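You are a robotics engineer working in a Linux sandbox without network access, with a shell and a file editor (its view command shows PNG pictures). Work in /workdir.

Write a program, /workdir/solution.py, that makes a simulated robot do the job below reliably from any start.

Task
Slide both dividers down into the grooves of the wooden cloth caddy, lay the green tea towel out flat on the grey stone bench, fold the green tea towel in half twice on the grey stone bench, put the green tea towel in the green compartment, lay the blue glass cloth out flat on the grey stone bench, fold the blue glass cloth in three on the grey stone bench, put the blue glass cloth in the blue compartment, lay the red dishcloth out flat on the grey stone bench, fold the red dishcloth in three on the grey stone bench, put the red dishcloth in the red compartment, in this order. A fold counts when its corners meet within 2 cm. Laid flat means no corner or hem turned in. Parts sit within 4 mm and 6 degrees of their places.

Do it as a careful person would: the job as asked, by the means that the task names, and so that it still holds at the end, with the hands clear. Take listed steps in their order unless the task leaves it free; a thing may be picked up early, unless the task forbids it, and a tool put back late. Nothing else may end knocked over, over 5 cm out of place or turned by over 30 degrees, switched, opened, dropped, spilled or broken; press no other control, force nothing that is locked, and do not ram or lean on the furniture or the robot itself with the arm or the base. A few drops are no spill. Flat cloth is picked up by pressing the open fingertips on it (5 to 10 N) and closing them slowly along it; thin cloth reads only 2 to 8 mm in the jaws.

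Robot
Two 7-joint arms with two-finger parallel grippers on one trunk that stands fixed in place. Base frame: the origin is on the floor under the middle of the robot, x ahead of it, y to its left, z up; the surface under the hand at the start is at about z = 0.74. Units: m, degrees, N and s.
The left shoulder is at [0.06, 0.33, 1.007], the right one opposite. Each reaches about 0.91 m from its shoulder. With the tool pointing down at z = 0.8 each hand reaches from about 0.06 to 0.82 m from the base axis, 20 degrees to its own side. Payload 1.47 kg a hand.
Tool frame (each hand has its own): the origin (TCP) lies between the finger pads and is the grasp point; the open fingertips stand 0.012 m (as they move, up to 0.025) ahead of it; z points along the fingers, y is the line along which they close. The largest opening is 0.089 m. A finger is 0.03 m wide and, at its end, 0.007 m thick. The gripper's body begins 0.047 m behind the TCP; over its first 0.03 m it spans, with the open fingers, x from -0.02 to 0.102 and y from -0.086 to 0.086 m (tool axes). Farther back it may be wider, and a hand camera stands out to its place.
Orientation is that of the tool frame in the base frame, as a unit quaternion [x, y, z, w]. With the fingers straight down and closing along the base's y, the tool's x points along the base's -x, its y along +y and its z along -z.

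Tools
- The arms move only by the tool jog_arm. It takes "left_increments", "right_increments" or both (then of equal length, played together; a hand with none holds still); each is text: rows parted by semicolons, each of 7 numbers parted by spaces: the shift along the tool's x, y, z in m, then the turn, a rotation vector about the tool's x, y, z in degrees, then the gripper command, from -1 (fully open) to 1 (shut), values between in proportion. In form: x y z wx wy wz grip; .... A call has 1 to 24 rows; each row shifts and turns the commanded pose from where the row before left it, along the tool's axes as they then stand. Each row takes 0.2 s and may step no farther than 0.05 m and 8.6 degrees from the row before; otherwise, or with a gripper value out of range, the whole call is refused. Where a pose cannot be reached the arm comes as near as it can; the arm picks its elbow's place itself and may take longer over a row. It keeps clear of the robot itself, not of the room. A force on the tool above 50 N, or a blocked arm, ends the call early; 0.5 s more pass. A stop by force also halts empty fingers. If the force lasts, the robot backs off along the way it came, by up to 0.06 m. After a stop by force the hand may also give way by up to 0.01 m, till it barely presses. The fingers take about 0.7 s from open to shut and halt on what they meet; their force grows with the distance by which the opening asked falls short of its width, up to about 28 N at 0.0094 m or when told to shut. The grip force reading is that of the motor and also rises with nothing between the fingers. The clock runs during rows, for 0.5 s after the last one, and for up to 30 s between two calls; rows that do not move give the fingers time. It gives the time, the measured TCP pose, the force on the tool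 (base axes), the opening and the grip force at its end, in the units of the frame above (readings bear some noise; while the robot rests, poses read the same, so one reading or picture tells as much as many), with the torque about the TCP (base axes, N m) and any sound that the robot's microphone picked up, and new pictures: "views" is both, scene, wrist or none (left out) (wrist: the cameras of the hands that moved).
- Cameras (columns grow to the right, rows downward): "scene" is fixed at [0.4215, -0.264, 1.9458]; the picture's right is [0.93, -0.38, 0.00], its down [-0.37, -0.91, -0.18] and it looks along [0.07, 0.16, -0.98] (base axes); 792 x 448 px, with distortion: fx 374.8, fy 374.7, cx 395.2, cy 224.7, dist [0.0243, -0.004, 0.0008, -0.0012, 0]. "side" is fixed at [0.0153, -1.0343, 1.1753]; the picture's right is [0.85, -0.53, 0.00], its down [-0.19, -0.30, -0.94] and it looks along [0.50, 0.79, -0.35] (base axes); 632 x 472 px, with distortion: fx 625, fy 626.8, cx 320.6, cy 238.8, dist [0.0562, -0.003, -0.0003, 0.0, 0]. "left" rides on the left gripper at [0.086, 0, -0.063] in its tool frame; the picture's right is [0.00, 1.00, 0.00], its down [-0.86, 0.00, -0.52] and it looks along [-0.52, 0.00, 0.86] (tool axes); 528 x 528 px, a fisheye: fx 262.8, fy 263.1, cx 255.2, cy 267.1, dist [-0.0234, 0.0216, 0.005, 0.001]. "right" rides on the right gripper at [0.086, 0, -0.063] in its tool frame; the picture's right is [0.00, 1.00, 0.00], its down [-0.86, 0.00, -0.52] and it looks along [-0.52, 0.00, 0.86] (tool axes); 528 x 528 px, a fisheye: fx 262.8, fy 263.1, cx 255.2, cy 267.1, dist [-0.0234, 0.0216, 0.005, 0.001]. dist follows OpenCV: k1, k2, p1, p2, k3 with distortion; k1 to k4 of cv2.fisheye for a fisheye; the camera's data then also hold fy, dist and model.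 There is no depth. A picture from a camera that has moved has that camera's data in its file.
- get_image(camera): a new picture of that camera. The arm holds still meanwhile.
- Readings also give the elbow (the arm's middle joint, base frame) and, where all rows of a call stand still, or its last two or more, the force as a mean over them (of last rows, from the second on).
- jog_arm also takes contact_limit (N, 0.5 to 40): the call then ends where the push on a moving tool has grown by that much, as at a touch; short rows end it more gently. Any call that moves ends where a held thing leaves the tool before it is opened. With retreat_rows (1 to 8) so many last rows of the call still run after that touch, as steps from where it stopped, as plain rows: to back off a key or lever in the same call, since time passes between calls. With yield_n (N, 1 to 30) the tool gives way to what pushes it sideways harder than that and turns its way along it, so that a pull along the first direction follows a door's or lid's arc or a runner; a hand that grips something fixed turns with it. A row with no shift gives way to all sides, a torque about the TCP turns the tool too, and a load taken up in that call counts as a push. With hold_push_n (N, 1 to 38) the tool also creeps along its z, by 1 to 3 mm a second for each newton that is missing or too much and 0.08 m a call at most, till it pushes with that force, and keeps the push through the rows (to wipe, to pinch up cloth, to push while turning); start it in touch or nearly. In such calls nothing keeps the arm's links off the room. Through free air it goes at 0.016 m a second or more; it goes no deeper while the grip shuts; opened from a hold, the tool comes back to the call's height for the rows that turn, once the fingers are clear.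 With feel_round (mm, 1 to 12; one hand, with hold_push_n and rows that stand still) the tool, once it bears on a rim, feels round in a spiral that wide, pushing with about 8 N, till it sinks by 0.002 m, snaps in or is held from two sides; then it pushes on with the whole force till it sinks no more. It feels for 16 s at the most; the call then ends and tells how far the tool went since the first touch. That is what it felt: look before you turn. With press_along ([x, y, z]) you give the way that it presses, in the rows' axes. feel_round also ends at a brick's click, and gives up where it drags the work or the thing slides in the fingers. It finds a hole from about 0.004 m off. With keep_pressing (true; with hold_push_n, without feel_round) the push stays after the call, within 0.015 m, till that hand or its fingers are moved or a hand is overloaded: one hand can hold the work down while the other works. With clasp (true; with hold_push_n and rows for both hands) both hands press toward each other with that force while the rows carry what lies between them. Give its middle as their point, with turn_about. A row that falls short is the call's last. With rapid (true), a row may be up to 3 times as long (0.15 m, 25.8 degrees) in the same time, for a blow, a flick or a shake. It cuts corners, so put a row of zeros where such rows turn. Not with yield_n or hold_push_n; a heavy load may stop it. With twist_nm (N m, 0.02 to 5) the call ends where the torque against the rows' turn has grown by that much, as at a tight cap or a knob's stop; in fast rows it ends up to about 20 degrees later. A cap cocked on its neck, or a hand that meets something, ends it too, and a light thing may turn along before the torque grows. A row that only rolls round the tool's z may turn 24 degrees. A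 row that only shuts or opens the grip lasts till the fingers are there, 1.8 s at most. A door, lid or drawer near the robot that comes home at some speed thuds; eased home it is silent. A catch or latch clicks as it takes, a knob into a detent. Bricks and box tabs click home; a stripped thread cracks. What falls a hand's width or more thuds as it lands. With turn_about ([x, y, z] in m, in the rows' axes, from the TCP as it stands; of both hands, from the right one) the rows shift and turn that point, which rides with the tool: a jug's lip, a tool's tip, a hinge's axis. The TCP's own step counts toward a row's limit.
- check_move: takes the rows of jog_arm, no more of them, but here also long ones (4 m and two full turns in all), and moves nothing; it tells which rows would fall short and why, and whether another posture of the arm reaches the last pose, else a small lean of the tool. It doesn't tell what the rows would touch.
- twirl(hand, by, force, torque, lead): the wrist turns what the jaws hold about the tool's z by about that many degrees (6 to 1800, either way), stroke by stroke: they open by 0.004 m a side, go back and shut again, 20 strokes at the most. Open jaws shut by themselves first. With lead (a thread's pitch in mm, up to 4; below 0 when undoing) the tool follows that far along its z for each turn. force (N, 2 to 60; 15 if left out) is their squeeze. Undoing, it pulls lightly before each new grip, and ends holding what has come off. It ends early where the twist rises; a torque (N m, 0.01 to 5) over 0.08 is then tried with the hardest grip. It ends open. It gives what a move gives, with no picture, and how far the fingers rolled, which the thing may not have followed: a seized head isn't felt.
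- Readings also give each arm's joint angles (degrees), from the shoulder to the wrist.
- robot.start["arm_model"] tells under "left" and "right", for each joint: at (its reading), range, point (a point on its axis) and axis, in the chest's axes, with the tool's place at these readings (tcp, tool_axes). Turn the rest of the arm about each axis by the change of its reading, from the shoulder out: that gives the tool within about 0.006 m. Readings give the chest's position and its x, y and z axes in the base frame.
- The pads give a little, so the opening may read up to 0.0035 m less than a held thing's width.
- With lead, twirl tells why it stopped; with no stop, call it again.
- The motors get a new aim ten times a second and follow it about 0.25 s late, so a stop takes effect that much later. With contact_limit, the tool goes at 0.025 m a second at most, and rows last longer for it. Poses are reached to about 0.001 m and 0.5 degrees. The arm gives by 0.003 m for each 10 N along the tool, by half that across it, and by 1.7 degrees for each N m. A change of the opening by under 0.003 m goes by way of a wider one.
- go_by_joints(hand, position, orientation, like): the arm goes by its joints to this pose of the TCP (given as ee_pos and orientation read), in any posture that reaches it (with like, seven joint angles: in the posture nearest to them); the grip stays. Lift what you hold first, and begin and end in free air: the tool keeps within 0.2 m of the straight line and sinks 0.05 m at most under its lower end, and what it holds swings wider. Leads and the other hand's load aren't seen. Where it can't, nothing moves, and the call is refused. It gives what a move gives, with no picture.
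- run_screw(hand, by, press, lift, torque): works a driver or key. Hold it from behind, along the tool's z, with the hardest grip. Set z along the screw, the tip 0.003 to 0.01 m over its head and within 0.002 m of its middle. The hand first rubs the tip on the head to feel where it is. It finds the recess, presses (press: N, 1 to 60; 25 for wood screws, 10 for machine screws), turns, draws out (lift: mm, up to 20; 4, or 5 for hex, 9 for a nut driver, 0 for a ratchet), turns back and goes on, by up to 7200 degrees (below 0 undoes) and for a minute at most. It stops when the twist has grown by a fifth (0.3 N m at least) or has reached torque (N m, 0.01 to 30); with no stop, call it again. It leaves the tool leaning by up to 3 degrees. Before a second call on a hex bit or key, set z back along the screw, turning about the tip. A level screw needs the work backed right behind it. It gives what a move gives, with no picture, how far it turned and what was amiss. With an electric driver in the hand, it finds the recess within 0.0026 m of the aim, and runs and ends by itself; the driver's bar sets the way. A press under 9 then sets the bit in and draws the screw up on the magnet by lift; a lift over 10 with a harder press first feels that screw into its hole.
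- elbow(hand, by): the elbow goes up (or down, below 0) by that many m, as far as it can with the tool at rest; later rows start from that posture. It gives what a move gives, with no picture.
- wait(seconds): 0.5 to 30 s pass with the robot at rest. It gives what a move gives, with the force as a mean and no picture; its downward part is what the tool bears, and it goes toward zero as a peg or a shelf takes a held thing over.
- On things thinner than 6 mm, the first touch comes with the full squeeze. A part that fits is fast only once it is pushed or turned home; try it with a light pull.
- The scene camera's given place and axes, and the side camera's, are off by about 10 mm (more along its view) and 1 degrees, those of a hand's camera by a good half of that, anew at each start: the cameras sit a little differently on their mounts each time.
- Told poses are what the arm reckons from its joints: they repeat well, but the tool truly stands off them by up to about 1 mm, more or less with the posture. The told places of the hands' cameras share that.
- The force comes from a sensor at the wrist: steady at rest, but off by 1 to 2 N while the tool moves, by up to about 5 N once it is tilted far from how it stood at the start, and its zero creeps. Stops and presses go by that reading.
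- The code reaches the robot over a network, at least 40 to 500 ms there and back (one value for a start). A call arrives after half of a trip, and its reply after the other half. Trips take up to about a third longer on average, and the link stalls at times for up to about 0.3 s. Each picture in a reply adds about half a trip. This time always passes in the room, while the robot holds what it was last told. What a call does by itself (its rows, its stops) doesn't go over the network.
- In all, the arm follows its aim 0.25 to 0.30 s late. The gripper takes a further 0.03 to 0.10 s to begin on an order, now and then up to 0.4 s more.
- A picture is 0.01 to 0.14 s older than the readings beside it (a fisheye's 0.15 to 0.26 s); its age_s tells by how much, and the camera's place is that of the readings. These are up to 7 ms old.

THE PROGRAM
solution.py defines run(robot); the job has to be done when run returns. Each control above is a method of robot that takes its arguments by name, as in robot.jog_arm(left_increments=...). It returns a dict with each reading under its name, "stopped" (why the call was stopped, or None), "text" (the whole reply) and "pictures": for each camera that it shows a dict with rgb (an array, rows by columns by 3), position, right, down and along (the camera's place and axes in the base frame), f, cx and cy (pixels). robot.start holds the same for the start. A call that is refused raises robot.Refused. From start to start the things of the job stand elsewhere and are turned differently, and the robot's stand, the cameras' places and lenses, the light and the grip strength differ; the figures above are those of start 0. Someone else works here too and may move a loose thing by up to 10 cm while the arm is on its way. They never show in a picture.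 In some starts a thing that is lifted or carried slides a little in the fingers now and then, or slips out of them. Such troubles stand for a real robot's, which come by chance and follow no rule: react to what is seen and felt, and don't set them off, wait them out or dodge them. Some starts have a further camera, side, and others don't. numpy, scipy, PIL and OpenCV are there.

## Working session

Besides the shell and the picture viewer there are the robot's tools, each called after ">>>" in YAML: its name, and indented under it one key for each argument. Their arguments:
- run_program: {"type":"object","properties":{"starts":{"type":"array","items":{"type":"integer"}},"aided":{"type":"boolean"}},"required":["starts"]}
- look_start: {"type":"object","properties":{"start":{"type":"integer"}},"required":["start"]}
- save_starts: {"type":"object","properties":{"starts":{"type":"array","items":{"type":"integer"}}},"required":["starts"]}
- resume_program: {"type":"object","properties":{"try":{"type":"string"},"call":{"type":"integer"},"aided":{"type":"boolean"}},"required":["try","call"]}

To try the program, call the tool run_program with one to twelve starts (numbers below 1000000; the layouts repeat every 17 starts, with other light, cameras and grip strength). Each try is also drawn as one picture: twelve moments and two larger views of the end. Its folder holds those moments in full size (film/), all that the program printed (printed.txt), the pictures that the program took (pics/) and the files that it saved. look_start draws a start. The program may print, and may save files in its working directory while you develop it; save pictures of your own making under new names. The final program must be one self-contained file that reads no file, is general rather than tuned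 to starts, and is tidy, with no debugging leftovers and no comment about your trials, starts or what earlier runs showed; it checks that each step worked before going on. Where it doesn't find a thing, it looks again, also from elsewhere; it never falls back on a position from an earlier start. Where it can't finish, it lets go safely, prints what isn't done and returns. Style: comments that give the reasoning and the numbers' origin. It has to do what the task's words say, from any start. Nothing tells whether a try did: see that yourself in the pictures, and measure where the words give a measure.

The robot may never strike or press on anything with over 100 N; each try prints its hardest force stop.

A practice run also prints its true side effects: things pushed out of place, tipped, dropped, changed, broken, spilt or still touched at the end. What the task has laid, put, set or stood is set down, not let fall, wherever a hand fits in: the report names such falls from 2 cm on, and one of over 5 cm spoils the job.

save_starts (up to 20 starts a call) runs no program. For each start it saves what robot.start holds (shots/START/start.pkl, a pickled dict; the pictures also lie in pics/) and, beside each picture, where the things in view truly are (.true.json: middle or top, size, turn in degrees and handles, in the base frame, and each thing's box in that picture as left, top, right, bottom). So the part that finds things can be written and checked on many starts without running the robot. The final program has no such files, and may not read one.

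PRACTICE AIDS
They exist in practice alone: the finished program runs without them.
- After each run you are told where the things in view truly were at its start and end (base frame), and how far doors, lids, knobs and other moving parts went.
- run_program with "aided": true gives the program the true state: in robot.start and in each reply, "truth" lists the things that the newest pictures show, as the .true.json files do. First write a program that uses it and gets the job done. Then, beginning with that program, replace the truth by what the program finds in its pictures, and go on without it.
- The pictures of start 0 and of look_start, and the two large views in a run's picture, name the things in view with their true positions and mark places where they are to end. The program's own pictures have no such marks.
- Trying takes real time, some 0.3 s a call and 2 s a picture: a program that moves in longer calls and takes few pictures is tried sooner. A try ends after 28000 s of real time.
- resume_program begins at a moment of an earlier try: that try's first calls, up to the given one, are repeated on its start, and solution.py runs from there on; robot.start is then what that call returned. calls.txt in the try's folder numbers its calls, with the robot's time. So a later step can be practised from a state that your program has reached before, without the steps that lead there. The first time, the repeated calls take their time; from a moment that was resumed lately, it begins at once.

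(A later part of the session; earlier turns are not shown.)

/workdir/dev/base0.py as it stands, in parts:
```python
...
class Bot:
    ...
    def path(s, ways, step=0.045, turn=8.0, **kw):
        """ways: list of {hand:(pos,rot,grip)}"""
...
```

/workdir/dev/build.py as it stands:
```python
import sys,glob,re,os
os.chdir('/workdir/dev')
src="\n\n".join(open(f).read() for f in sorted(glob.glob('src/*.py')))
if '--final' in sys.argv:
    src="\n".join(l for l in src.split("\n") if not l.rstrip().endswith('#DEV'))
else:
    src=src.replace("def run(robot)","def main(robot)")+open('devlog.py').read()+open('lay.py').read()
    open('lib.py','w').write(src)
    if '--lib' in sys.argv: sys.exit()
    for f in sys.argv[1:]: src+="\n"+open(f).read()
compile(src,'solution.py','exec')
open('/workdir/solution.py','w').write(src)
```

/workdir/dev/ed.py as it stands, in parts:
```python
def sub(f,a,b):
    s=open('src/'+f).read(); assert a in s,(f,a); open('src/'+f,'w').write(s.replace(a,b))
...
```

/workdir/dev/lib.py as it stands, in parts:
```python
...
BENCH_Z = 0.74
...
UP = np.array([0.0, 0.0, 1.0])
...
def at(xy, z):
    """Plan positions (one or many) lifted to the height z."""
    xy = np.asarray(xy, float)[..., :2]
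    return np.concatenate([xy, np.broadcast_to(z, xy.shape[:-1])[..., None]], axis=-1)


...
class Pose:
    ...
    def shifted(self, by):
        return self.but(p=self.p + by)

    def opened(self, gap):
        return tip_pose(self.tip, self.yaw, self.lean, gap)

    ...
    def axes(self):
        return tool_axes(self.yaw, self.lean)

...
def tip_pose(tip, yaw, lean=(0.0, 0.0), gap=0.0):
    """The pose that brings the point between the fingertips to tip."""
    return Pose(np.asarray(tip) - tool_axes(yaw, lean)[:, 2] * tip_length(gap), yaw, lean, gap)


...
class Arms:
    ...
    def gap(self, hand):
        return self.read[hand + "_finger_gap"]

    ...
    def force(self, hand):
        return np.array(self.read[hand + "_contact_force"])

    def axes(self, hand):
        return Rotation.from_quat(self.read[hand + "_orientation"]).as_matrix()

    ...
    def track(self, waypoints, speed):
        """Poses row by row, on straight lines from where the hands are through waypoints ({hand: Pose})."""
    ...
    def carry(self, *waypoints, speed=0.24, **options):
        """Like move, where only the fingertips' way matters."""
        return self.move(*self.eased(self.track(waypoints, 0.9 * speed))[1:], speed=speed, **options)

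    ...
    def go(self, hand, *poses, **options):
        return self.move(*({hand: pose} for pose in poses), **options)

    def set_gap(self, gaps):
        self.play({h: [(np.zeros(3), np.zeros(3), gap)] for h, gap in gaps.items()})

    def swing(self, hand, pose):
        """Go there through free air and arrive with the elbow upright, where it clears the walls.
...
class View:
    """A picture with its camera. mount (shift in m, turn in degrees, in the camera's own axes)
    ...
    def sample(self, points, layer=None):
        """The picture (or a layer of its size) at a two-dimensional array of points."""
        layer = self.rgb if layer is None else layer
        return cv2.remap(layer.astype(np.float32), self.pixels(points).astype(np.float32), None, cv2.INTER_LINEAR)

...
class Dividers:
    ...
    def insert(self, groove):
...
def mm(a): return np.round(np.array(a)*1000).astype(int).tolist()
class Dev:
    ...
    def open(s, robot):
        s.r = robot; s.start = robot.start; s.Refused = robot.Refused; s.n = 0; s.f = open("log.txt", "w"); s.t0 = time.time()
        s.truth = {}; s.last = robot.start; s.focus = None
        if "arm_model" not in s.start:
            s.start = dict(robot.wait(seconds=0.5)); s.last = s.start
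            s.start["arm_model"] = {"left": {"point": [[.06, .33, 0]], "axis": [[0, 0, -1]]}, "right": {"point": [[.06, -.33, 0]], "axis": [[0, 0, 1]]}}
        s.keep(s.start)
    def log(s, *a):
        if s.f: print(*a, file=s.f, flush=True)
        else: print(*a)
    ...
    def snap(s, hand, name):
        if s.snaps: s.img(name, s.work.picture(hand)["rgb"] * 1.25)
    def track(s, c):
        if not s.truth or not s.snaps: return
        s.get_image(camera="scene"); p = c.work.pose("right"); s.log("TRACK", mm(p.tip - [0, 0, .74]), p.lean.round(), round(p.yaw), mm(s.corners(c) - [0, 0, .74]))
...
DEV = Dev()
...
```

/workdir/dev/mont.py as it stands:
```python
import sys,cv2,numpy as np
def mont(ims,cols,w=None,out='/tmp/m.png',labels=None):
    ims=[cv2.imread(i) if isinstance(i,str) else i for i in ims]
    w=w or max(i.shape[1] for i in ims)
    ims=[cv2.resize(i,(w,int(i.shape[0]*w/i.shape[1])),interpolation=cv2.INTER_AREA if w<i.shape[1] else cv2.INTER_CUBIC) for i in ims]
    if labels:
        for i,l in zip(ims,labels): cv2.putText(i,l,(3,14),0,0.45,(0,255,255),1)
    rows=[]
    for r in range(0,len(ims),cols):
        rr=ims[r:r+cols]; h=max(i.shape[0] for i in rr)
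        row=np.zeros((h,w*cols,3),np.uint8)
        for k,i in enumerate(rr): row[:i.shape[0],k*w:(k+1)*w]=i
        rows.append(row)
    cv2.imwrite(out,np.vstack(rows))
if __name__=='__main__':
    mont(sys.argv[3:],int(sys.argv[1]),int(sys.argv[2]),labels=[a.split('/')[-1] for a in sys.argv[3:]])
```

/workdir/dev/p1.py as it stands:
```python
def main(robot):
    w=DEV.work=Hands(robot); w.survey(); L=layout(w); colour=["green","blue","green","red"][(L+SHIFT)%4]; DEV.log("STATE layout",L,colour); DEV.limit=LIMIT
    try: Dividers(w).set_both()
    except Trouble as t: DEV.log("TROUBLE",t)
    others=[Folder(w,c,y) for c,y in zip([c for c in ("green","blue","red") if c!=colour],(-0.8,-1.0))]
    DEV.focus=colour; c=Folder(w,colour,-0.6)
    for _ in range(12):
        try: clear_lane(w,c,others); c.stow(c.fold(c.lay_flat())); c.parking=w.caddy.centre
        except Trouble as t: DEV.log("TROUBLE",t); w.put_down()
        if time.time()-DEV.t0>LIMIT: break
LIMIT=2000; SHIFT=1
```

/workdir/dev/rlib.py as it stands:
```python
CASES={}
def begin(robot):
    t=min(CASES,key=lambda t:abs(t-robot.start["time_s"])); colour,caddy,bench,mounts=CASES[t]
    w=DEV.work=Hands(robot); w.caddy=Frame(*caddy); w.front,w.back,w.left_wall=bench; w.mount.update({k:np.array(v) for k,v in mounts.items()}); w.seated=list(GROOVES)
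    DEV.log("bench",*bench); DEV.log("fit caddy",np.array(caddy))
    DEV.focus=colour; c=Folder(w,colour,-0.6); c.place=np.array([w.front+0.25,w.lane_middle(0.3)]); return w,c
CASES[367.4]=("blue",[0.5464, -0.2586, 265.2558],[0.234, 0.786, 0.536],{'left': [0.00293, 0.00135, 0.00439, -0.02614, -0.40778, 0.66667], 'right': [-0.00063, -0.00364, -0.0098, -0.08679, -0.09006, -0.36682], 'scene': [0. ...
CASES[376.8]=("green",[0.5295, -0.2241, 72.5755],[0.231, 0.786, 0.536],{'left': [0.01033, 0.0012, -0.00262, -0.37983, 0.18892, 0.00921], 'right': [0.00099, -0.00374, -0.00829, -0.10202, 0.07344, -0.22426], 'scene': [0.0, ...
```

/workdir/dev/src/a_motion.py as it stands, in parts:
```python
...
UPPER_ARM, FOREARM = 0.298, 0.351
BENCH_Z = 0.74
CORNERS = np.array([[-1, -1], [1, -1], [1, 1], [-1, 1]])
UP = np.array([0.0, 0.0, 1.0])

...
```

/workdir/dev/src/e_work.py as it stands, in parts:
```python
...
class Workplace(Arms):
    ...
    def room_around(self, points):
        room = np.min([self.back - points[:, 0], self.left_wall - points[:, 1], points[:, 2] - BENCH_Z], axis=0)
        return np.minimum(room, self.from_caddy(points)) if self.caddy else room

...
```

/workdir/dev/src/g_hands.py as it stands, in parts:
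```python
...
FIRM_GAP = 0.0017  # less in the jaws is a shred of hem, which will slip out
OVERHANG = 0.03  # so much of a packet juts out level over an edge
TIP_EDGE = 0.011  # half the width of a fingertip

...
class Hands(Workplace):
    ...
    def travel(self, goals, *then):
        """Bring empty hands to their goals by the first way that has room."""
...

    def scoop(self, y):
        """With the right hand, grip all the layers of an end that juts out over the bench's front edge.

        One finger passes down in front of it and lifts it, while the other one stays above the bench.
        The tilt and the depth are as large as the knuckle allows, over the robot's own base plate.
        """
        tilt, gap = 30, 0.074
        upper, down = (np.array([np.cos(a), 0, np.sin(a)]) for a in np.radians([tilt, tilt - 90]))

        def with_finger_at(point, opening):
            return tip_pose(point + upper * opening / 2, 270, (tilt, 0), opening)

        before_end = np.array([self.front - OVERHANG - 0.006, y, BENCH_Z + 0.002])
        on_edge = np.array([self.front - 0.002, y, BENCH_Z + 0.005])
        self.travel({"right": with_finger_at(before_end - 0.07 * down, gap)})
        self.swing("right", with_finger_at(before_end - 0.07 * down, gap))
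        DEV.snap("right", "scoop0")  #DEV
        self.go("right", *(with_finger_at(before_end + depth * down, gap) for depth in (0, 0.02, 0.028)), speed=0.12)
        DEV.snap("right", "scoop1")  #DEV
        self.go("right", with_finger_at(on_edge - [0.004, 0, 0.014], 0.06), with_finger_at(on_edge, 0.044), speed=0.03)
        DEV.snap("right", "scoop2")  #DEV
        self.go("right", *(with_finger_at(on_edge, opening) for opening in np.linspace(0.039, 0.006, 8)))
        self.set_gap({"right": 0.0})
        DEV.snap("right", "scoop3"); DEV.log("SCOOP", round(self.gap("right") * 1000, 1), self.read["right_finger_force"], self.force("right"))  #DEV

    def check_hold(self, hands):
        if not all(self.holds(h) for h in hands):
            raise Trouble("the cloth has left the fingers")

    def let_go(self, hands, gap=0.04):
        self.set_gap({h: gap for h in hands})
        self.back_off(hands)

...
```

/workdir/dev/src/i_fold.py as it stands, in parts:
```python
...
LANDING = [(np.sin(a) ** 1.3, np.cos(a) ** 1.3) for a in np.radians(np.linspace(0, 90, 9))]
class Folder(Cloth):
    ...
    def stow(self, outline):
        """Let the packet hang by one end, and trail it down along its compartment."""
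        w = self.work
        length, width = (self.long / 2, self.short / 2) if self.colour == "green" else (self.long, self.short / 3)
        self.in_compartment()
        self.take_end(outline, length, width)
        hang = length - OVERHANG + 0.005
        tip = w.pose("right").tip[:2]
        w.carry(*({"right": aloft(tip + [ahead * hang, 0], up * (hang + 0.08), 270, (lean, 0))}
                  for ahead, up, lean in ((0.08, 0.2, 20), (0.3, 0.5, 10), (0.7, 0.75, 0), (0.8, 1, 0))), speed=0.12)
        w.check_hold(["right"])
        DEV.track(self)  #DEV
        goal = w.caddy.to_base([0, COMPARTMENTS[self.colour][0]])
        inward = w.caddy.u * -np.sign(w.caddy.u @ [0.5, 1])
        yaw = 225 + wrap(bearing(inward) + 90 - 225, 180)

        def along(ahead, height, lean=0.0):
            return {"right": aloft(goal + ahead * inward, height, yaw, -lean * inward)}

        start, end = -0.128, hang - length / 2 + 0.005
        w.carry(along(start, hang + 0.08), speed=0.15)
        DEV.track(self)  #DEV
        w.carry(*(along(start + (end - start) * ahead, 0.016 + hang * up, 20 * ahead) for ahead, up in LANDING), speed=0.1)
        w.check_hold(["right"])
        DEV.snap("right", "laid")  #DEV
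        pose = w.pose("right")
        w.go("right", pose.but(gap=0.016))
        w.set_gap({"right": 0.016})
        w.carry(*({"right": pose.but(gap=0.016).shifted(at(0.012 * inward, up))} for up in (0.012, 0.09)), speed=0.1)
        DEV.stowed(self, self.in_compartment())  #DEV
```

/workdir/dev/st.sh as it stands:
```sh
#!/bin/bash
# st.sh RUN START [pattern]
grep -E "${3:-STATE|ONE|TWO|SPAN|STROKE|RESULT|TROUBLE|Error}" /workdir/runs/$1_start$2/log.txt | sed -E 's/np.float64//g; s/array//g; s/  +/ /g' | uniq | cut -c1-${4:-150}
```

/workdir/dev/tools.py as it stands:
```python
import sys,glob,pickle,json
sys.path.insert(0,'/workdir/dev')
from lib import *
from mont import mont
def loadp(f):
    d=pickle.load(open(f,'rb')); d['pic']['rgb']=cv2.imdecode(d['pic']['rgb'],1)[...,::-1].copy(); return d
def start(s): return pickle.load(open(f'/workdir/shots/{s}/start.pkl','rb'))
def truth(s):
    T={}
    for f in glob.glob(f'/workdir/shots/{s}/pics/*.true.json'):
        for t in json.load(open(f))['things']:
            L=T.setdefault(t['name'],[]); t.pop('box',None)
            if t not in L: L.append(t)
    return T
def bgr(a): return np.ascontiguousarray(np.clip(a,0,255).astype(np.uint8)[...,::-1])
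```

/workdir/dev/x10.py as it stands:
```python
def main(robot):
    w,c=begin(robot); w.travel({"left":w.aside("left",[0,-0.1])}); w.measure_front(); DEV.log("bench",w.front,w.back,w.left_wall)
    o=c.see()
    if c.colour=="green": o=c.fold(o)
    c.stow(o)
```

```bash
cd /workdir/dev; python3 mont.py 3 528 ../runs/028_start76/d002*.jpg ../runs/028_start76/d003*.jpg ../runs/028_start76/d004*.jpg; grep -A1 "^#\(2[0-9]\|3[0-9]\|4[0-9]\) " ../runs/028_start76/log.txt | grep -v "^--" | cut -c1-190 | grep -v TRUE
```

```text
#20 jog_arm {'left_increments': 4, 'hold_push_n': 5} real 5/67 sim 407.4
      l [0.4683, 0.0399, 0.7656] F [-0.6, 0.2, 5.3] T [0.18, -0.04, 0.04] gap 0.0496 1.5 elb [0.2  0.24 1.25] [ 34  24   2 122  -1  34  37]
#21 jog_arm {'left_increments': 8, 'hold_push_n': 5} real 8/76 sim 409.9
      l [0.3486, 0.0189, 0.7658] F [0.6, -0.3, 4.9] T [0.17, -0.14, 0.01] gap 0.0496 0.4 elb [0.15 0.25 1.28] [ 42  14   5 139  -2  28  49]
#22 jog_arm {'right_increments': 15} real 16/91 sim 414.3
      r [0.179, 0.0195, 0.8345] F [0.9, 1.1, -0.1] T [-0.13, 0.1, -0.09] gap 0.0744 0.0 elb [-0.09 -0.3   1.26] [  6 -31  82 153   1  30  -4]
#23 go_by_joints {'hand': 'right', 'position': [0.17956549327086166, 0.02, 0.8358051466143558], 'like': [71.14403427403127, 10.0, 0.0, 100.0, 0.0, 80.0, -18.85596572596873], 'orientation': [
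      r [0.1797, 0.0203, 0.8362] F [0.9, 1.3, 0.5] T [-0.16, 0.14, -0.09] gap 0.0744 0.0 elb [ 0.06 -0.3   1.3 ] [ 71  -6  13 150 -46  42  31]
#24 get_image {'camera': 'right'} real 5/107 sim 416.7
#25 jog_arm {'right_increments': 5} real 8/115 sim 419.2
      r [0.228, 0.0196, 0.7504] F [0.7, 1.3, -0.1] T [-0.15, 0.08, -0.1] gap 0.0744 0.0 elb [ 0.1  -0.22  1.28] [ 65  12   7 146 -70  32  47]
#26 get_image {'camera': 'right'} real 3/118 sim 419.2
#27 jog_arm {'right_increments': 6} real 8/126 sim 422.0
      r [0.2327, 0.0198, 0.7762] F [0.5, 1.0, 0.2] T [-0.14, 0.08, -0.09] gap 0.0444 0.1 elb [ 0.09 -0.25  1.29] [ 64   7   8 147 -65  33  40]
#28 get_image {'camera': 'right'} real 3/128 sim 422.0
#29 jog_arm {'right_increments': 8} real 12/140 sim 425.6
      r [0.2165, 0.02, 0.7676] F [4.6, 1.4, 0.6] T [-0.12, -0.06, -0.09] gap 0.0132 15.7 elb [ 0.09 -0.24  1.29] [ 66   9   9 147 -66  34  45]
#30 jog_arm {'right_increments': 1} real 4/145 sim 426.6
      r [0.2165, 0.02, 0.7676] F [4.7, 1.4, 0.5] T [-0.12, -0.04, -0.08] gap 0.0132 15.7 elb [ 0.09 -0.24  1.29] [ 66   9   9 147 -66  34  45]
#31 get_image {'camera': 'right'} real 4/149 sim 426.6
#32 jog_arm {'left_increments': 3} real 7/156 sim 428.7
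      l [0.3466, 0.0196, 0.8331] F [-0.1, -0.2, 0.3] T [0.03, -0.05, 0.01] gap 0.0492 0.1 elb [0.11 0.28 1.3 ] [ 41   3   6 138   0  39  47]
#33 jog_arm {'left_increments': 11} real 13/169 sim 431.8
      l [0.4908, 0.4056, 1.0304] F [-0.5, -0.1, 0.3] T [0.01, -0.11, 0.02] gap 0.04 0.1 elb [0.07 0.34 1.3 ] [  8  -8 -17 115  -2  73  77]
#34 jog_arm {'right_increments': 18} real 14/183 sim 436.4
      r [0.3987, 0.0196, 1.0589] F [0.8, 0.7, -0.1] T [-0.1, 0.12, -0.02] gap 0.0132 16.0 elb [ 0.1  -0.29  1.3 ] [ 52   1  -6 100   0  78 -44]
#35 get_image {'camera': 'scene'} real 2/185 sim 436.4
#36 jog_arm {'right_increments': 12} real 8/194 sim 440.0
      r [0.5284, -0.1291, 1.0576] F [0.6, 1.1, -0.4] T [-0.17, 0.08, 0.0] gap 0.004 20.8 elb [ 0.13 -0.29  1.29] [ 39   6 -17  95   2  79  26]
#37 get_image {'camera': 'scene'} real 2/196 sim 440.0
#38 jog_arm {'right_increments': 24} real 26/222 sim 446.1
      r [0.5087, -0.3582, 0.8054] F [0.2, 0.5, 0.2] T [-0.14, 0.03, 0.0] gap 0.004 20.5 elb [ 0.18 -0.31  1.28] [ 22  16 -33 130  40  46 -36]
#39 jog_arm {'right_increments': 3} real 8/230 sim 447.6
      r [0.5106, -0.3599, 0.7834] F [2.7, 1.9, 2.7] T [-0.05, 0.13, 0.01] gap 0.004 21.0 elb [ 0.19 -0.3   1.27] [ 26  19 -34 131  36  39 -31]
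#40 get_image {'camera': 'right'} real 3/234 sim 447.6
#41 jog_arm {'right_increments': 1} real 6/239 sim 449.5
      r [0.5087, -0.3603, 0.7805] F [0.6, 0.7, 0.2] T [-0.11, 0.09, 0.02] gap 0.0161 0.0 elb [ 0.2  -0.3   1.27] [ 26  19 -34 131  36  39 -30]
#42 jog_arm {'right_increments': 1} real 3/243 sim 450.5
      r [0.5087, -0.3602, 0.7806] F [0.6, 0.6, 0.1] T [-0.08, 0.08, 0.01] gap 0.0161 0.0 elb [ 0.2  -0.3   1.27] [ 26  19 -34 131  36  39 -30]
#43 jog_arm {'right_increments': 7} real 7/250 sim 452.9
      r [0.5093, -0.3724, 0.8734] F [0.4, 0.8, -0.2] T [-0.11, 0.05, 0.0] gap 0.0161 0.1 elb [ 0.14 -0.33  1.3 ] [ 28   5 -39 129  20  49 -19]
#44 jog_arm {'left_increments': 1} real 3/252 sim 453.9
      l [0.4903, 0.4064, 1.0294] F [-0.1, -0.3, 0.4] T [0.06, -0.04, 0.01] gap 0.04 0.0 elb [0.07 0.34 1.3 ] [  8  -8 -17 115  -3  73  77]
#45 jog_arm {'right_increments': 1} real 3/255 sim 454.9
      r [0.5095, -0.372, 0.9206] F [0.7, 1.0, 0.0] T [-0.13, 0.09, 0.02] gap 0.0161 0.0 elb [ 0.11 -0.34  1.3 ] [ 28   0 -39 126  14  56 -14]
#46 go_by_joints {'hand': 'right', 'position': [0.48072360722513946, -0.24240708403320113, 1.01], 'like': [11.773792085555328, 10.0, 0.0, 100.0, 0.0, 80.0, 32.62596439838447], 'orientation':
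      r [0.4806, -0.2418, 1.0101] F [0.6, 0.5, -0.1] T [-0.07, 0.1, -0.01] gap 0.0161 0.4 elb [ 0.07 -0.33  1.3 ] [ 12  -9   0 120   0  70  33]
#47 get_image {'camera': 'right'} real 2/263 sim 456.8
```

View /tmp/m.png

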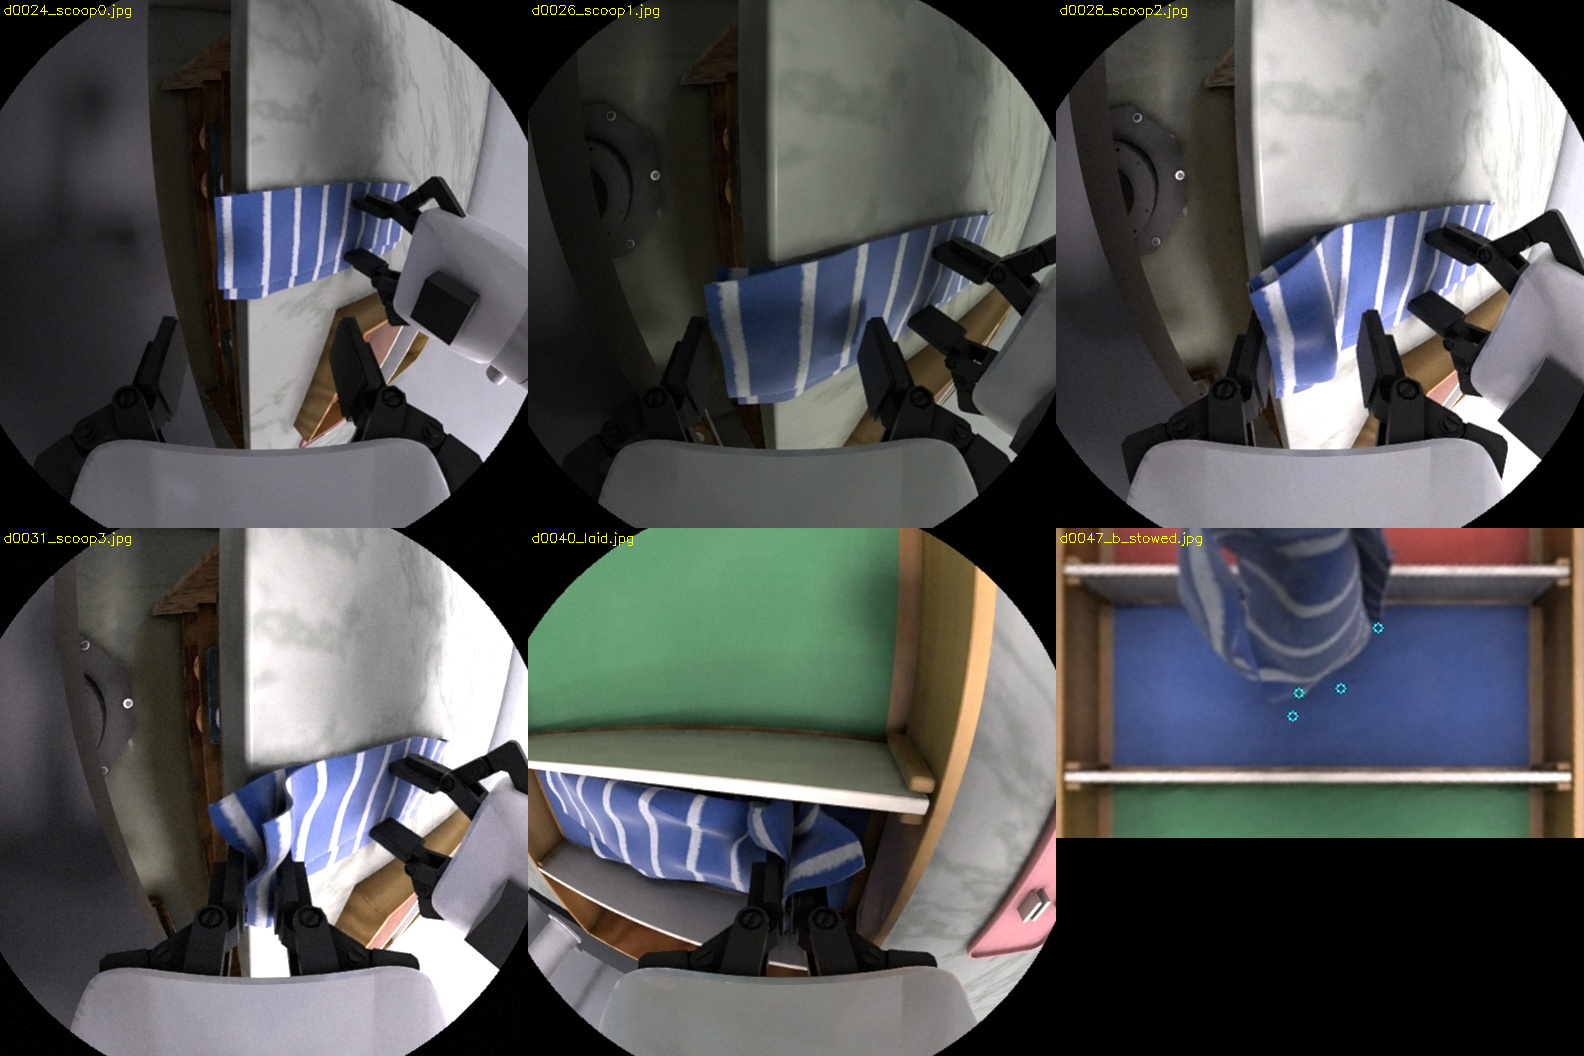

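```bash
cd /workdir/dev; cat ed.py; cat > /tmp/e.py <<'EOF'
from ed import sub,cut
s=open('src/g_hands.py').read()
a=s.index("    def scoop(self, y):"); b=s.index("    def check_hold")
s=s[:a]+'''    def scoop(self, y):
        """With the right hand, grip all the layers of an end that juts out over the bench's front edge.

        The lower finger passes under it as flat as the robot's own base plate allows. Cloth does not slide
        on the pad, so the finger then rises and levels out about the spot on which the end rests.
        """
        end = np.array([self.front - OVERHANG, y, BENCH_Z])

        def under(ahead, up, tilt, depth=BITE, gap=0.05):
            along, upper = (np.array([np.cos(a), 0, np.sin(a)]) for a in np.radians([tilt - 90, tilt]))
            return tip_pose(end + [ahead, 0, up] + depth * along + gap / 2 * upper, 270, (tilt, 0), gap)

        self.travel({"right": under(-0.004, -0.004, 42, -0.06)})
        self.swing("right", under(-0.004, -0.004, 42, -0.06))
        DEV.snap("right", "scoop0")  #DEV
        self.go("right", *(under(-0.004, -0.004, 42, depth) for depth in (0, BITE - 0.008, BITE)), speed=0.12)
        DEV.snap("right", "scoop1"); DEV.log("SCOOP off", mm(self.pose("right").p - under(-0.004, -0.004, 42).p))  #DEV
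        self.go("right", under(-0.001, 0.004, 50), under(0.001, 0.012, 57), under(0.003, 0.019, 60), speed=0.03)
        DEV.snap("right", "scoop2"); DEV.log("SCOOP off", mm(self.pose("right").p - under(0.003, 0.019, 60).p))  #DEV
        self.go("right", *(under(0.003, 0.019, 60, gap=gap) for gap in np.linspace(0.044, 0.004, 8)))
        self.set_gap({"right": 0.0})
        DEV.snap("right", "scoop3"); DEV.log("SCOOP", round(self.gap("right") * 1000, 1), self.read["right_finger_force"], self.force("right"), mm(self.pose("right").p - under(0.003, 0.019, 60, gap=0.004).p))  #DEV

    def slip_out(self, forward):
        """Let go of an end: the upper finger lifts off, then the lower one slips out from under it."""
        pose = self.pose("right")
        upper = pose.axes[:, 1] * -np.sign(pose.axes[:2, 1] @ forward)
        wide = [pose.opened(gap).shifted(upper * (gap - 0.004) / 2) for gap in (0.008, 0.016, 0.024, 0.032, 0.032)]
        out = at(0.012 * forward, 0) - 0.035 * pose.axes[:, 2]
        self.go("right", *wide, wide[-1].shifted(out), wide[-1].shifted(out + UP * 0.05), speed=0.08)

'''+s[b:]
s=s.replace("TIP_EDGE = 0.011","BITE = 0.024  # and so much of that comes between the pads\nTIP_EDGE = 0.011")
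open('src/g_hands.py','w').write(s)
s=open('src/i_fold.py').read()
s=s.replace("hang = length - OVERHANG + 0.005","hang = length - BITE")
s=s.replace("((0.08, 0.2, 20), (0.3, 0.5, 10), (0.7, 0.75, 0), (0.8, 1, 0))","((0.08, 0.2, 30), (0.3, 0.5, 10), (0.7, 0.75, 0), (0.8, 1, 0))")
a=s.index("        start, end = -0.128"); b=s.index("        DEV.stowed")
s=s[:a]+'''        start, end = -0.128, hang - length / 2 - 0.014
        w.carry(along(start, hang + 0.08), speed=0.15)
        DEV.track(self)  #DEV
        w.carry(*(along(start + (end - start) * ahead, 0.028 + (hang - 0.012) * up, 33 * ahead) for ahead, up in LANDING), speed=0.1)
        w.check_hold(["right"])
        DEV.snap("right", "laid"); DEV.track(self)  #DEV
        w.slip_out(inward)
'''+s[b:]
open('src/i_fold.py','w').write(s)
EOF
python3 - < /tmp/e.py; python3 build.py rlib.py x10.py
```

```text
def sub(f,a,b):
    s=open('src/'+f).read(); assert a in s,(f,a); open('src/'+f,'w').write(s.replace(a,b))
def cut(f,a,b,new):
    s=open('src/'+f).read(); i=s.index(a); j=s.index(b,i) if b else len(s); open('src/'+f,'w').write(s[:i]+new+s[j:])
```

>>> resume_program:
  try: "027_start76"
  call: 159
  aided: true

```text
start 76: the program ran to its end; ended at 423 s after 24 calls; force stops 0; side effects: linen blue is still touched; picture: runs/029_start76/film.png
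truly, at the start (base frame, m): wooden cloth caddy middle [0.544, -0.26, 0.765], turned -95.0 degrees; caddy divider middle [0.535, -0.541, 0.766], turned 0.0 degrees; caddy divider middle [0.535, -0.585, 0.766], turned 0.0 degrees; green tea towel middle [0.726, 0.265, 0.762], its own corners [[0.664, 0.303, 0.741], [0.693, 0.19, 0.741], [0.723, 0.202, 0.774], [0.781, 0.394, 0.741]], 23% lying open; grey stone bench top [0.512, -0.4, 0.74], turned -90.0 degrees; green compartment top [0.663, -0.269, 0.745], turned -95.0 degrees; blue glass cloth middle [0.248, 0.3, 0.718], its own corners [[0.358, 0.332, 0.741], [0.313, 0.187, 0.741], [0.177, 0.248, 0.609], [0.205, 0.31, 0.693]], 44% lying open; blue compartment top [0.516, -0.258, 0.745], turned -95.0 degrees; red dishcloth middle [0.5, 0.317, 0.758], its own corners [[0.555, 0.347, 0.741], [0.544, 0.228, 0.764], [0.45, 0.257, 0.741], [0.449, 0.41, 0.742]], 33% lying open; red compartment top [0.397, -0.248, 0.745], turned -95.0 degrees; pink tray middle [0.535, -0.563, 0.749], turned -90.0 degrees
truly, at the end (base frame, m): wooden cloth caddy middle [0.544, -0.258, 0.765], turned -95.0 degrees; caddy divider middle [0.575, -0.26, 0.767], turned 85.0 degrees; caddy divider middle [0.457, -0.25, 0.767], turned 85.0 degrees; green tea towel middle [0.386, -0.813, 0.757], its own corners [[0.398, -0.78, 0.741], [0.346, -0.793, 0.741], [0.297, -0.787, 0.77], [0.423, -0.873, 0.741]], 18% lying open; grey stone bench top [0.512, -0.4, 0.74], turned -90.0 degrees; green compartment top [0.662, -0.267, 0.745], turned -95.0 degrees; blue glass cloth middle [0.323, 0.022, 0.742], its own corners [[0.2, 0.064, 0.735], [0.445, 0.063, 0.746], [0.448, -0.03, 0.741], [0.204, -0.023, 0.731]], 40% lying open; blue compartment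 top [0.515, -0.255, 0.745], turned -95.0 degrees; red dishcloth middle [0.386, -1.035, 0.756], its own corners [[0.35, -0.968, 0.741], [0.346, -1.023, 0.748], [0.329, -0.975, 0.741], [0.451, -1.01, 0.741]], 24% lying open; red compartment top [0.397, -0.246, 0.745], turned -95.0 degrees
e
    self.check_way(track)
    ~~~~~~~~~~~~~~^^^^^^^
  File "solution.py", line 221, in check_way
    raise NoRoom("there is no room for that move")
<run_path>.NoRoom: there is no room for that move
```

```bash
cd /workdir/dev; ./st.sh 029 76 "bench|SCOOP|TRACK|RESULT|WHITE|TROUBLE|NO |Error|STOP|!" 260; python3 mont.py 3 480 ../runs/029_start76/d00[2-9]*.jpg
```

```text
bench 0.234 0.786 0.536
bench 0.22700000000000004 0.786 0.536
RESULT 17 slid [90, 95, 5, 4] z [3, 4, 0, 0] len [242, 96, 240, 93] C [[-122, 45], [124, 45], [127, -50], [-118, -45]]
NO ROOM 5 6 -0.007 {'r': (([0.2129, 0.02 , 0.7513]), 270, ([42., 0.]))}
```

View /tmp/m.png

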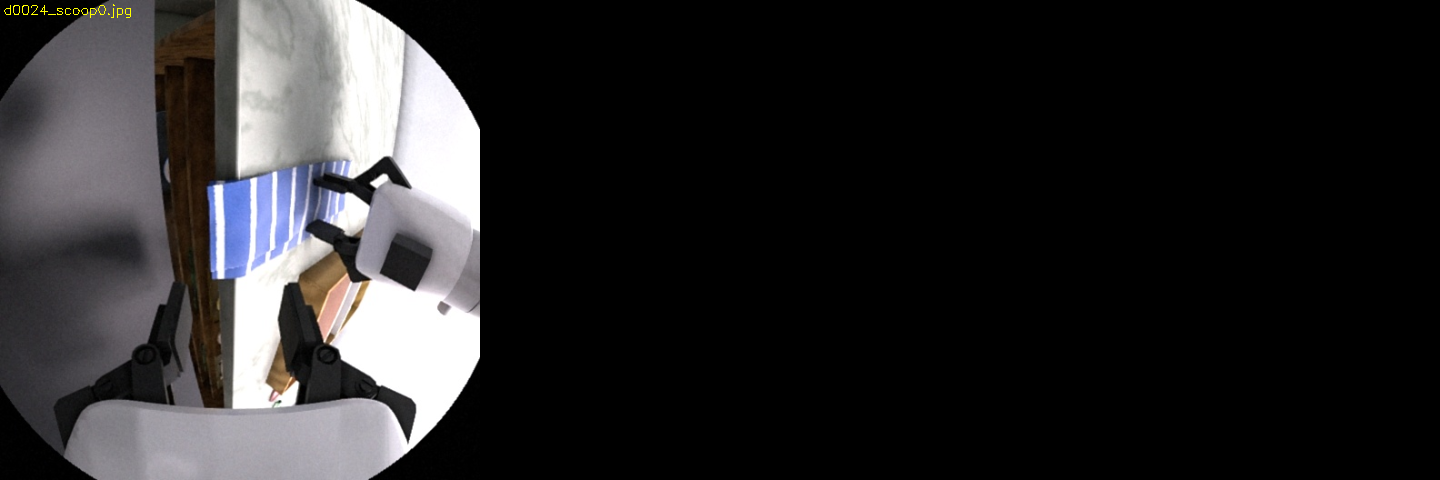

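```bash
cd /workdir/dev; cat pat.py | head -20; cat > /tmp/a.py <<'EOF'
import sys; sys.path.insert(0,'/workdir/dev')
from lib import *
import pickle,glob
def load(f):
    d=pickle.load(open(f,'rb')); p=d['pic']; p['rgb']=cv2.imdecode(p['rgb'],1)[...,::-1]; return View(p,d['mount']['right']),d
ims=[]
for f in ['028_start76/p0003_right','028_start76/p0024_right','028_start76/p0026_right','029_start76/p0024_right']:
    v,d=load(f'/workdir/runs/{f}.pkl'); print(f,v.position)
    # x-z slice at y=-0.02
    x,z=np.meshgrid(np.arange(0.08,0.28,0.0005),np.arange(0.80,0.62,-0.0005))
    im=v.sample(np.stack([x,0*x-0.03,z],-1)); im=np.clip((im/255)**0.5*255,0,255).astype(np.uint8).copy()
    for X in np.arange(0.1,0.28,0.02):
        for Z in np.arange(0.64,0.8,0.02): cv2.circle(im,(int(round((X-0.08)/0.0005)),int(round((0.8-Z)/0.0005))),1+(abs(Z-.74)<.001),(255,0,0),-1)
    ims.append(im)
ims.append(((ims[0].astype(int)+ims[2]+ims[3])//3).astype(np.uint8))
cv2.imwrite('/tmp/m.png',np.hstack(ims)[...,::-1])
EOF
ls ../runs/028_start76/p*; python3 /tmp/a.py
```

```text
from lib import *
import glob
def load(f):
    d=pickle.load(open(f,'rb')); d['pic']['rgb']=cv2.imdecode(d['pic']['rgb'],1)[...,::-1].copy(); cam=f.split('_')[-1][:-4]
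    return View(balanced(d['pic']),d['mount'][cam]),d['truth']
def true(T,col): return [t for k,v in T.items() for t in v if k.startswith(col) and 'own_corners' in t][0]
if __name__=='__main__':
    ims=[]
    for f,col in (('026_start62/p0197','red'),('026_start71/p0171','red'),('026_start69/p0145','blue'),('026_start63/p0150','green'),('013_start60/p0114','green')):
        v,T=load(f'../runs/{f}_left.pkl'); C=np.array(true(T,col)['own_corners']); L=[norm(C[i]-C[(i+1)%4]) for i in range(4)]; print(col,mm(L))
        a,b=(np.arange(-10,n+10,0.5)/n for n in (round(500*(L[0]+L[2])),round(500*(L[1]+L[3])))); a,b=a[:,None,None],b[None,:,None]
        P=C[0]*(1-a)*(1-b)+C[1]*a*(1-b)+C[2]*a*b+C[3]*(1-a)*b; P[...,2]=.742
        ims.append(np.clip(v.sample(P)*1.2,0,255).astype(np.uint8)[...,::-1].copy())
    H=max(i.shape[0] for i in ims); ims=[np.pad(i,((0,H-i.shape[0]),(0,0),(0,0))) for i in ims]; A,B=np.hstack(ims[:3]),np.hstack(ims[3:]); W=max(A.shape[1],B.shape[1])
    cv2.imwrite('/tmp/m.png',np.vstack([np.pad(x,((0,0),(0,W-x.shape[1]),(0,0))) for x in (A,B)]))
../runs/028_start76/p0000_left.pkl
../runs/028_start76/p0003_right.pkl
../runs/028_start76/p0006_left.pkl
../runs/028_start76/p0009_right.pkl
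../runs/028_start76/p0017_left.pkl
../runs/028_start76/p0024_right.pkl
../runs/028_start76/p0026_right.pkl
../runs/028_start76/p0028_right.pkl
../runs/028_start76/p0031_right.pkl
../runs/028_start76/p0035_scene.pkl
../runs/028_start76/p0037_scene.pkl
../runs/028_start76/p0040_right.pkl
../runs/028_start76/p0047_right.pkl
../runs/028_start76/printed.txt

../runs/028_start76/pics:
197_left.json
197_left.png
201_right.json
201_right.png
204_left.json
204_left.png
207_right.json
207_right.png
216_left.json
216_left.png
224_right.json
224_right.png
226_right.json
226_right.png
228_right.json
228_right.png
231_right.json
231_right.png
236_scene.json
236_scene.png
238_scene.json
238_scene.png
241_right.json
241_right.png
248_right.json
248_right.png
028_start76/p0003_right [0.2327 0.0646 0.9493]
028_start76/p0024_right [0.1431 0.1139 0.8953]
028_start76/p0026_right [0.192  0.1142 0.81  ]
029_start76/p0024_right [0.1086 0.1143 0.8643]
```

View /tmp/m.png

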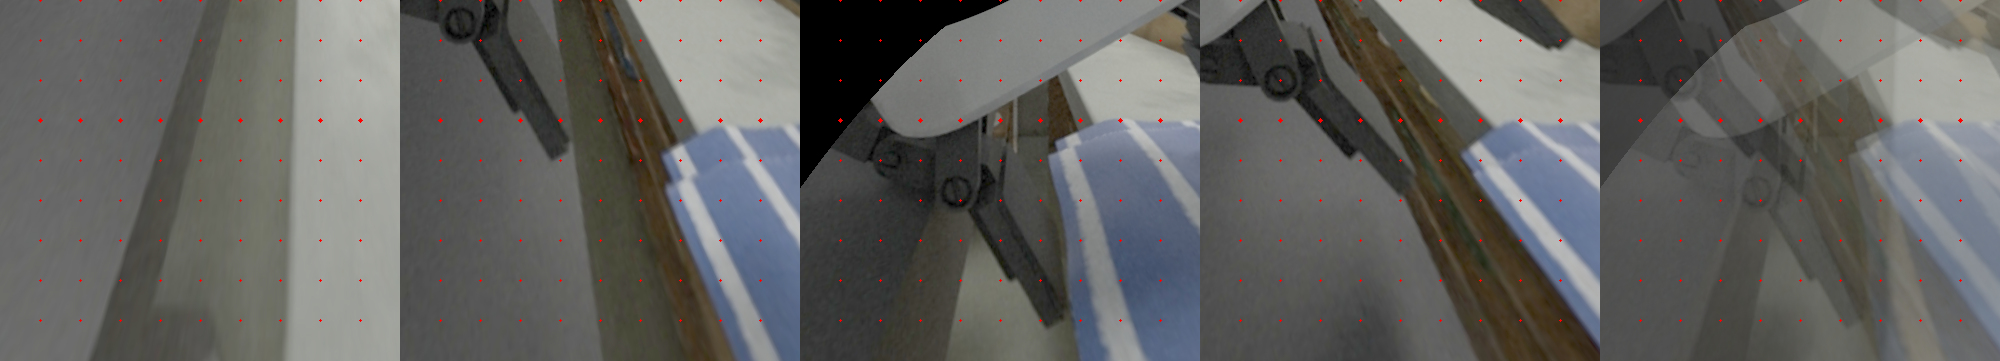

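```bash
cd /workdir/dev; cat > /tmp/e.py <<'EOF'
from ed import sub,cut
sub('e_work.py',"""        room = np.min([self.back - points[:, 0], self.left_wall - points[:, 1], points[:, 2] - BENCH_Z], axis=0)
""","""        x, y, z = points.T
        room = np.min([self.back - x, self.left_wall - y, z - np.where(x < self.front, BASE_PLATE_Z, BENCH_Z)], axis=0)
""")
sub('a_motion.py',"BENCH_Z = 0.74\n","BENCH_Z = 0.74\nBASE_PLATE_Z = 0.728  # the plate on which the arms stand\n")
sub('g_hands.py',"OVERHANG = 0.03  # so much of a packet juts out level over an edge","OVERHANG = 0.025  # so much cloth juts out over an edge and droops only 5 mm")
sub('g_hands.py',"BITE = 0.024","BITE = 0.021")
sub('g_hands.py',"-0.004, -0.004, 42","-0.005, -0.006, 42")
sub('g_hands.py',"0.003, 0.019, 60","0.002, 0.018, 60")
sub('g_hands.py',"under(-0.001, 0.004, 50), under(0.001, 0.012, 57)","under(-0.001, 0.002, 50), under(0, 0.011, 57)")
EOF
python3 - < /tmp/e.py; python3 build.py --lib; cat dry.sh; ./dry.sh 8 3 2>&1 | tail -20; python3 build.py rlib.py x10.py
```

```text
#!/bin/bash
# dry.sh layouts...
for L in "$@"; do echo $L; done | OMP_NUM_THREADS=1 xargs -P2 -I{} sh -c 'python3 fake2.py {} >/dev/null'
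for L in "$@"; do echo "== $L stowed $(grep -c 'RESULT stowed' /tmp/fk$L/log.txt)"; grep -E "TROUBLE|Error|NO ROOM|SWEEP none" /tmp/fk$L/log.txt | grep -v AssertionError | cut -c1-150 | sort | uniq -c | sort -rn | head -4; done
== 8 stowed 0
      1 KeyError: "local variable ''length'' is not defined"
== 3 stowed 0
      1 KeyError: "local variable ''length'' is not defined"
```

```bash
cd /workdir/dev; cat fake2.py; tail -12 /tmp/fk8/log.txt
```

```text
"""dry run with made-up cloth shapes: python3 fake2.py LAYOUT"""
import sys,os,types,time,numpy as np,cv2
from fake import Fake
import tools
L=int(sys.argv[1]); T=tools.truth(L); g=lambda t:list(t.get('centre') or t.get('middle') or t.get('top'))[:2]
os.makedirs(f'/tmp/fk{L}',exist_ok=True); os.chdir(f'/tmp/fk{L}'); time.sleep=lambda t:0
M=types.ModuleType('m'); exec(compile(open('/workdir/solution.py').read(),'/workdir/solution.py','exec'),M.__dict__)
WALL=dict(zip(range(17),[.544,.544,.544,.544,.594,.594,.494,.544,.544,.544,.544,.494,.494,.594,.494,.494,.544]))
def survey(w):
    c=T['wooden cloth caddy'][0]; w.caddy=M.Frame(*g(c),c[[x for x in c if 'turn' in x or 'yaw' in x][0]]); f=g(T['grey stone bench'][0])[0]-.282
    for h in M.HANDS: w.swing(h,w.rest(h))
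    w.front,w.back,w.left_wall=f+.003,f+.554,WALL[L]-.008
M.Workplace.survey=survey
class V:
    def __init__(s,poly,col): s.poly,s.col,s.position=np.array(poly),col,np.array([.5,.2,1.1])
    def sees(s,p): return np.ones(p.shape[:-1],bool)
    def sample(s,p):
        im=np.full(p.shape,120,np.uint8); cv2.fillPoly(im,[np.round((s.poly-p[0,0,:2])*1000).astype(np.int32)[:,::-1].copy()],s.col); return im.astype(np.float32)
def rect(c,a,b,yaw): return M.Frame(*c,yaw).to_base(M.CORNERS*[a/2,b/2])
rng=np.random.default_rng(int(sys.argv[2]) if len(sys.argv)>2 else 0)
def see(c):
    w=c.work; w.look_down(c.place); fr=sys._getframe(1); caller=fr.f_code.co_name; v=fr.f_locals
    c.k=getattr(c,'k',-1)+1 if caller in('lay_flat','park','sweep_out') else 0
    if caller in('lay_flat','park','sweep_out'):
        if c.k==0: P=np.array(g([v for k,v in T.items() if k.startswith(c.colour) and 'comp' not in k][0][0]))+[[-.06,-.07],[.05,-.03],[.06,.03],[0,.06],[-.05,.03]]
        elif c.k==1: P=c.place+np.array([[-.14,-.08],[0,-.11],[.14,.07],[-.08,.07]])
        else:
            P=rect(c.place,c.short,c.long,rng.uniform(-15,15) if c.k<4 else rng.uniform(-50,50))
            if c.k<4: P=np.roll(P,rng.integers(4),axis=0); P=np.vstack([P[0]+.03*M.unit(P[3]-P[0]),P[0]+.03*M.unit(P[1]-P[0]),P[1:]])
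    elif caller=='push': P=rect(c.place,v['length'],v['width'],v['frame'].yaw+v['turn'])
    else: P=rect(c.place,v['length'],v['width'],rng.uniform(-3,3)+90*(v['length']>.2))
    o=M.Outline(V(P,{'red':(160,50,50),'green':(50,130,60),'blue':(50,70,160)}[c.colour]),c.colour,np.array(P),lambda g:True); c.place=o.centre; return o
def clear_lane(w,c,others):
    w.lane_views()
    if not hasattr(c,'k'): [o.park() for o in others]
    else: c.fetch()
M.clear_lane=clear_lane; M.find_cloth=lambda *a,**k:None
def inc(c):
    c.work.look_right(c.work.caddy.to_base([0,M.COMPARTMENTS[c.colour][0]]),.27); return rng.normal(size=(200,2))*.02+[0,M.COMPARTMENTS[c.colour][0]]
M.Cloth.in_compartment=inc
M.Dividers.set_both=lambda s:None
M.Dev.stowed=lambda s,c,x:s.log("RESULT stowed",s.picks)
M.Dev.snaps=False
M.Cloth.see=see
M.Dev.cloth=lambda s,c:{'own_corners':[[.3,0,.74],[.55,0,.74],[.55,.3,.74],[.3,.3,.74]],'lies_open':0}
F=Fake(9,34+L%9); F.start=tools.start(L); F.r.update({k:v for k,v in F.start.items() if k!='pictures'}); F.r['text']=''; F.n=200
M.run(F)
      TRUE [[0.358, 0.332, 0.741], [0.313, 0.187, 0.741], [0.177, 0.248, 0.609], [0.205, 0.31, 0.693]] open 0.44 top 0.78 {'centre': [0.248, 0.3, 0.718]}
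Traceback (most recent call last):
  File "/workdir/solution.py", line 1913, in run
    try: main(DEV)
         ~~~~^^^^^
  File "/workdir/solution.py", line 1931, in main
    o=c.see()
  File "/workdir/dev/fake2.py", line 31, in see
    else: P=rect(c.place,v['length'],v['width'],rng.uniform(-3,3)+90*(v['length']>.2))
                         ~^^^^^^^^^^
KeyError: "local variable ''length'' is not defined"
```

```bash
cd /workdir/dev; sed 's/range(12)/range(1)/' p1.py > p0.py; sed -i 's|^for L in "$@"; do echo $L|python3 build.py p0.py; for L in "$@"; do echo $L|' dry.sh; time ./dry.sh 8 3 2>&1 | tail -20; python3 build.py rlib.py x10.py
```

```text
== 8 stowed 1
== 3 stowed 1
real	0m7.841s
user	0m13.056s
sys	0m0.323s
```

>>> resume_program:
  try: "027_start76"
  call: 159
  aided: true

```text
start 76: the program ran to its end; ended at 464 s after 46 calls; force stops 0; side effects: none; picture: runs/030_start76/film.png
truly, at the start (base frame, m): wooden cloth caddy middle [0.544, -0.26, 0.765], turned -95.0 degrees; caddy divider middle [0.535, -0.541, 0.766], turned 0.0 degrees; caddy divider middle [0.535, -0.585, 0.766], turned 0.0 degrees; green tea towel middle [0.726, 0.265, 0.762], its own corners [[0.664, 0.303, 0.741], [0.693, 0.19, 0.741], [0.723, 0.202, 0.774], [0.781, 0.394, 0.741]], 23% lying open; grey stone bench top [0.512, -0.4, 0.74], turned -90.0 degrees; green compartment top [0.663, -0.269, 0.745], turned -95.0 degrees; blue glass cloth middle [0.248, 0.3, 0.718], its own corners [[0.358, 0.332, 0.741], [0.313, 0.187, 0.741], [0.177, 0.248, 0.609], [0.205, 0.31, 0.693]], 44% lying open; blue compartment top [0.516, -0.258, 0.745], turned -95.0 degrees; red dishcloth middle [0.5, 0.317, 0.758], its own corners [[0.555, 0.347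, 0.741], [0.544, 0.228, 0.764], [0.45, 0.257, 0.741], [0.449, 0.41, 0.742]], 33% lying open; red compartment top [0.397, -0.248, 0.745], turned -95.0 degrees; pink tray middle [0.535, -0.563, 0.749], turned -90.0 degrees
truly, at the end (base frame, m): wooden cloth caddy middle [0.544, -0.258, 0.765], turned -95.0 degrees; caddy divider middle [0.575, -0.26, 0.767], turned 85.0 degrees; caddy divider middle [0.457, -0.25, 0.767], turned 85.0 degrees; green tea towel middle [0.386, -0.813, 0.757], its own corners [[0.398, -0.78, 0.741], [0.346, -0.793, 0.741], [0.297, -0.787, 0.77], [0.423, -0.873, 0.741]], 18% lying open; grey stone bench top [0.512, -0.4, 0.74], turned -90.0 degrees; green compartment top [0.662, -0.267, 0.745], turned -95.0 degrees; blue glass cloth middle [0.515, -0.267, 0.749], its own corners [[0.538, -0.403, 0.746], [0.561, -0.16, 0.747], [0.49, -0.13, 0.759], [0.458, -0.373, 0.75]], 37% lying open; blue compartment top [0.515, -0.255, 0.745], turned -95.0 degrees; red dishcloth middle [0.386, -1.035, 0.756], its own corners [[0.35, -0.968, 0.741], [0.346, -1.023, 0.748], [0.329, -0.975, 0.741], [0.451, -1.01, 0.741]], 24% lying open; red compartment top [0.397, -0.246, 0.745], turned -95.0 degrees; pink tray middle [0.535, -0.562, 0.749], turned -90.0 degrees
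```

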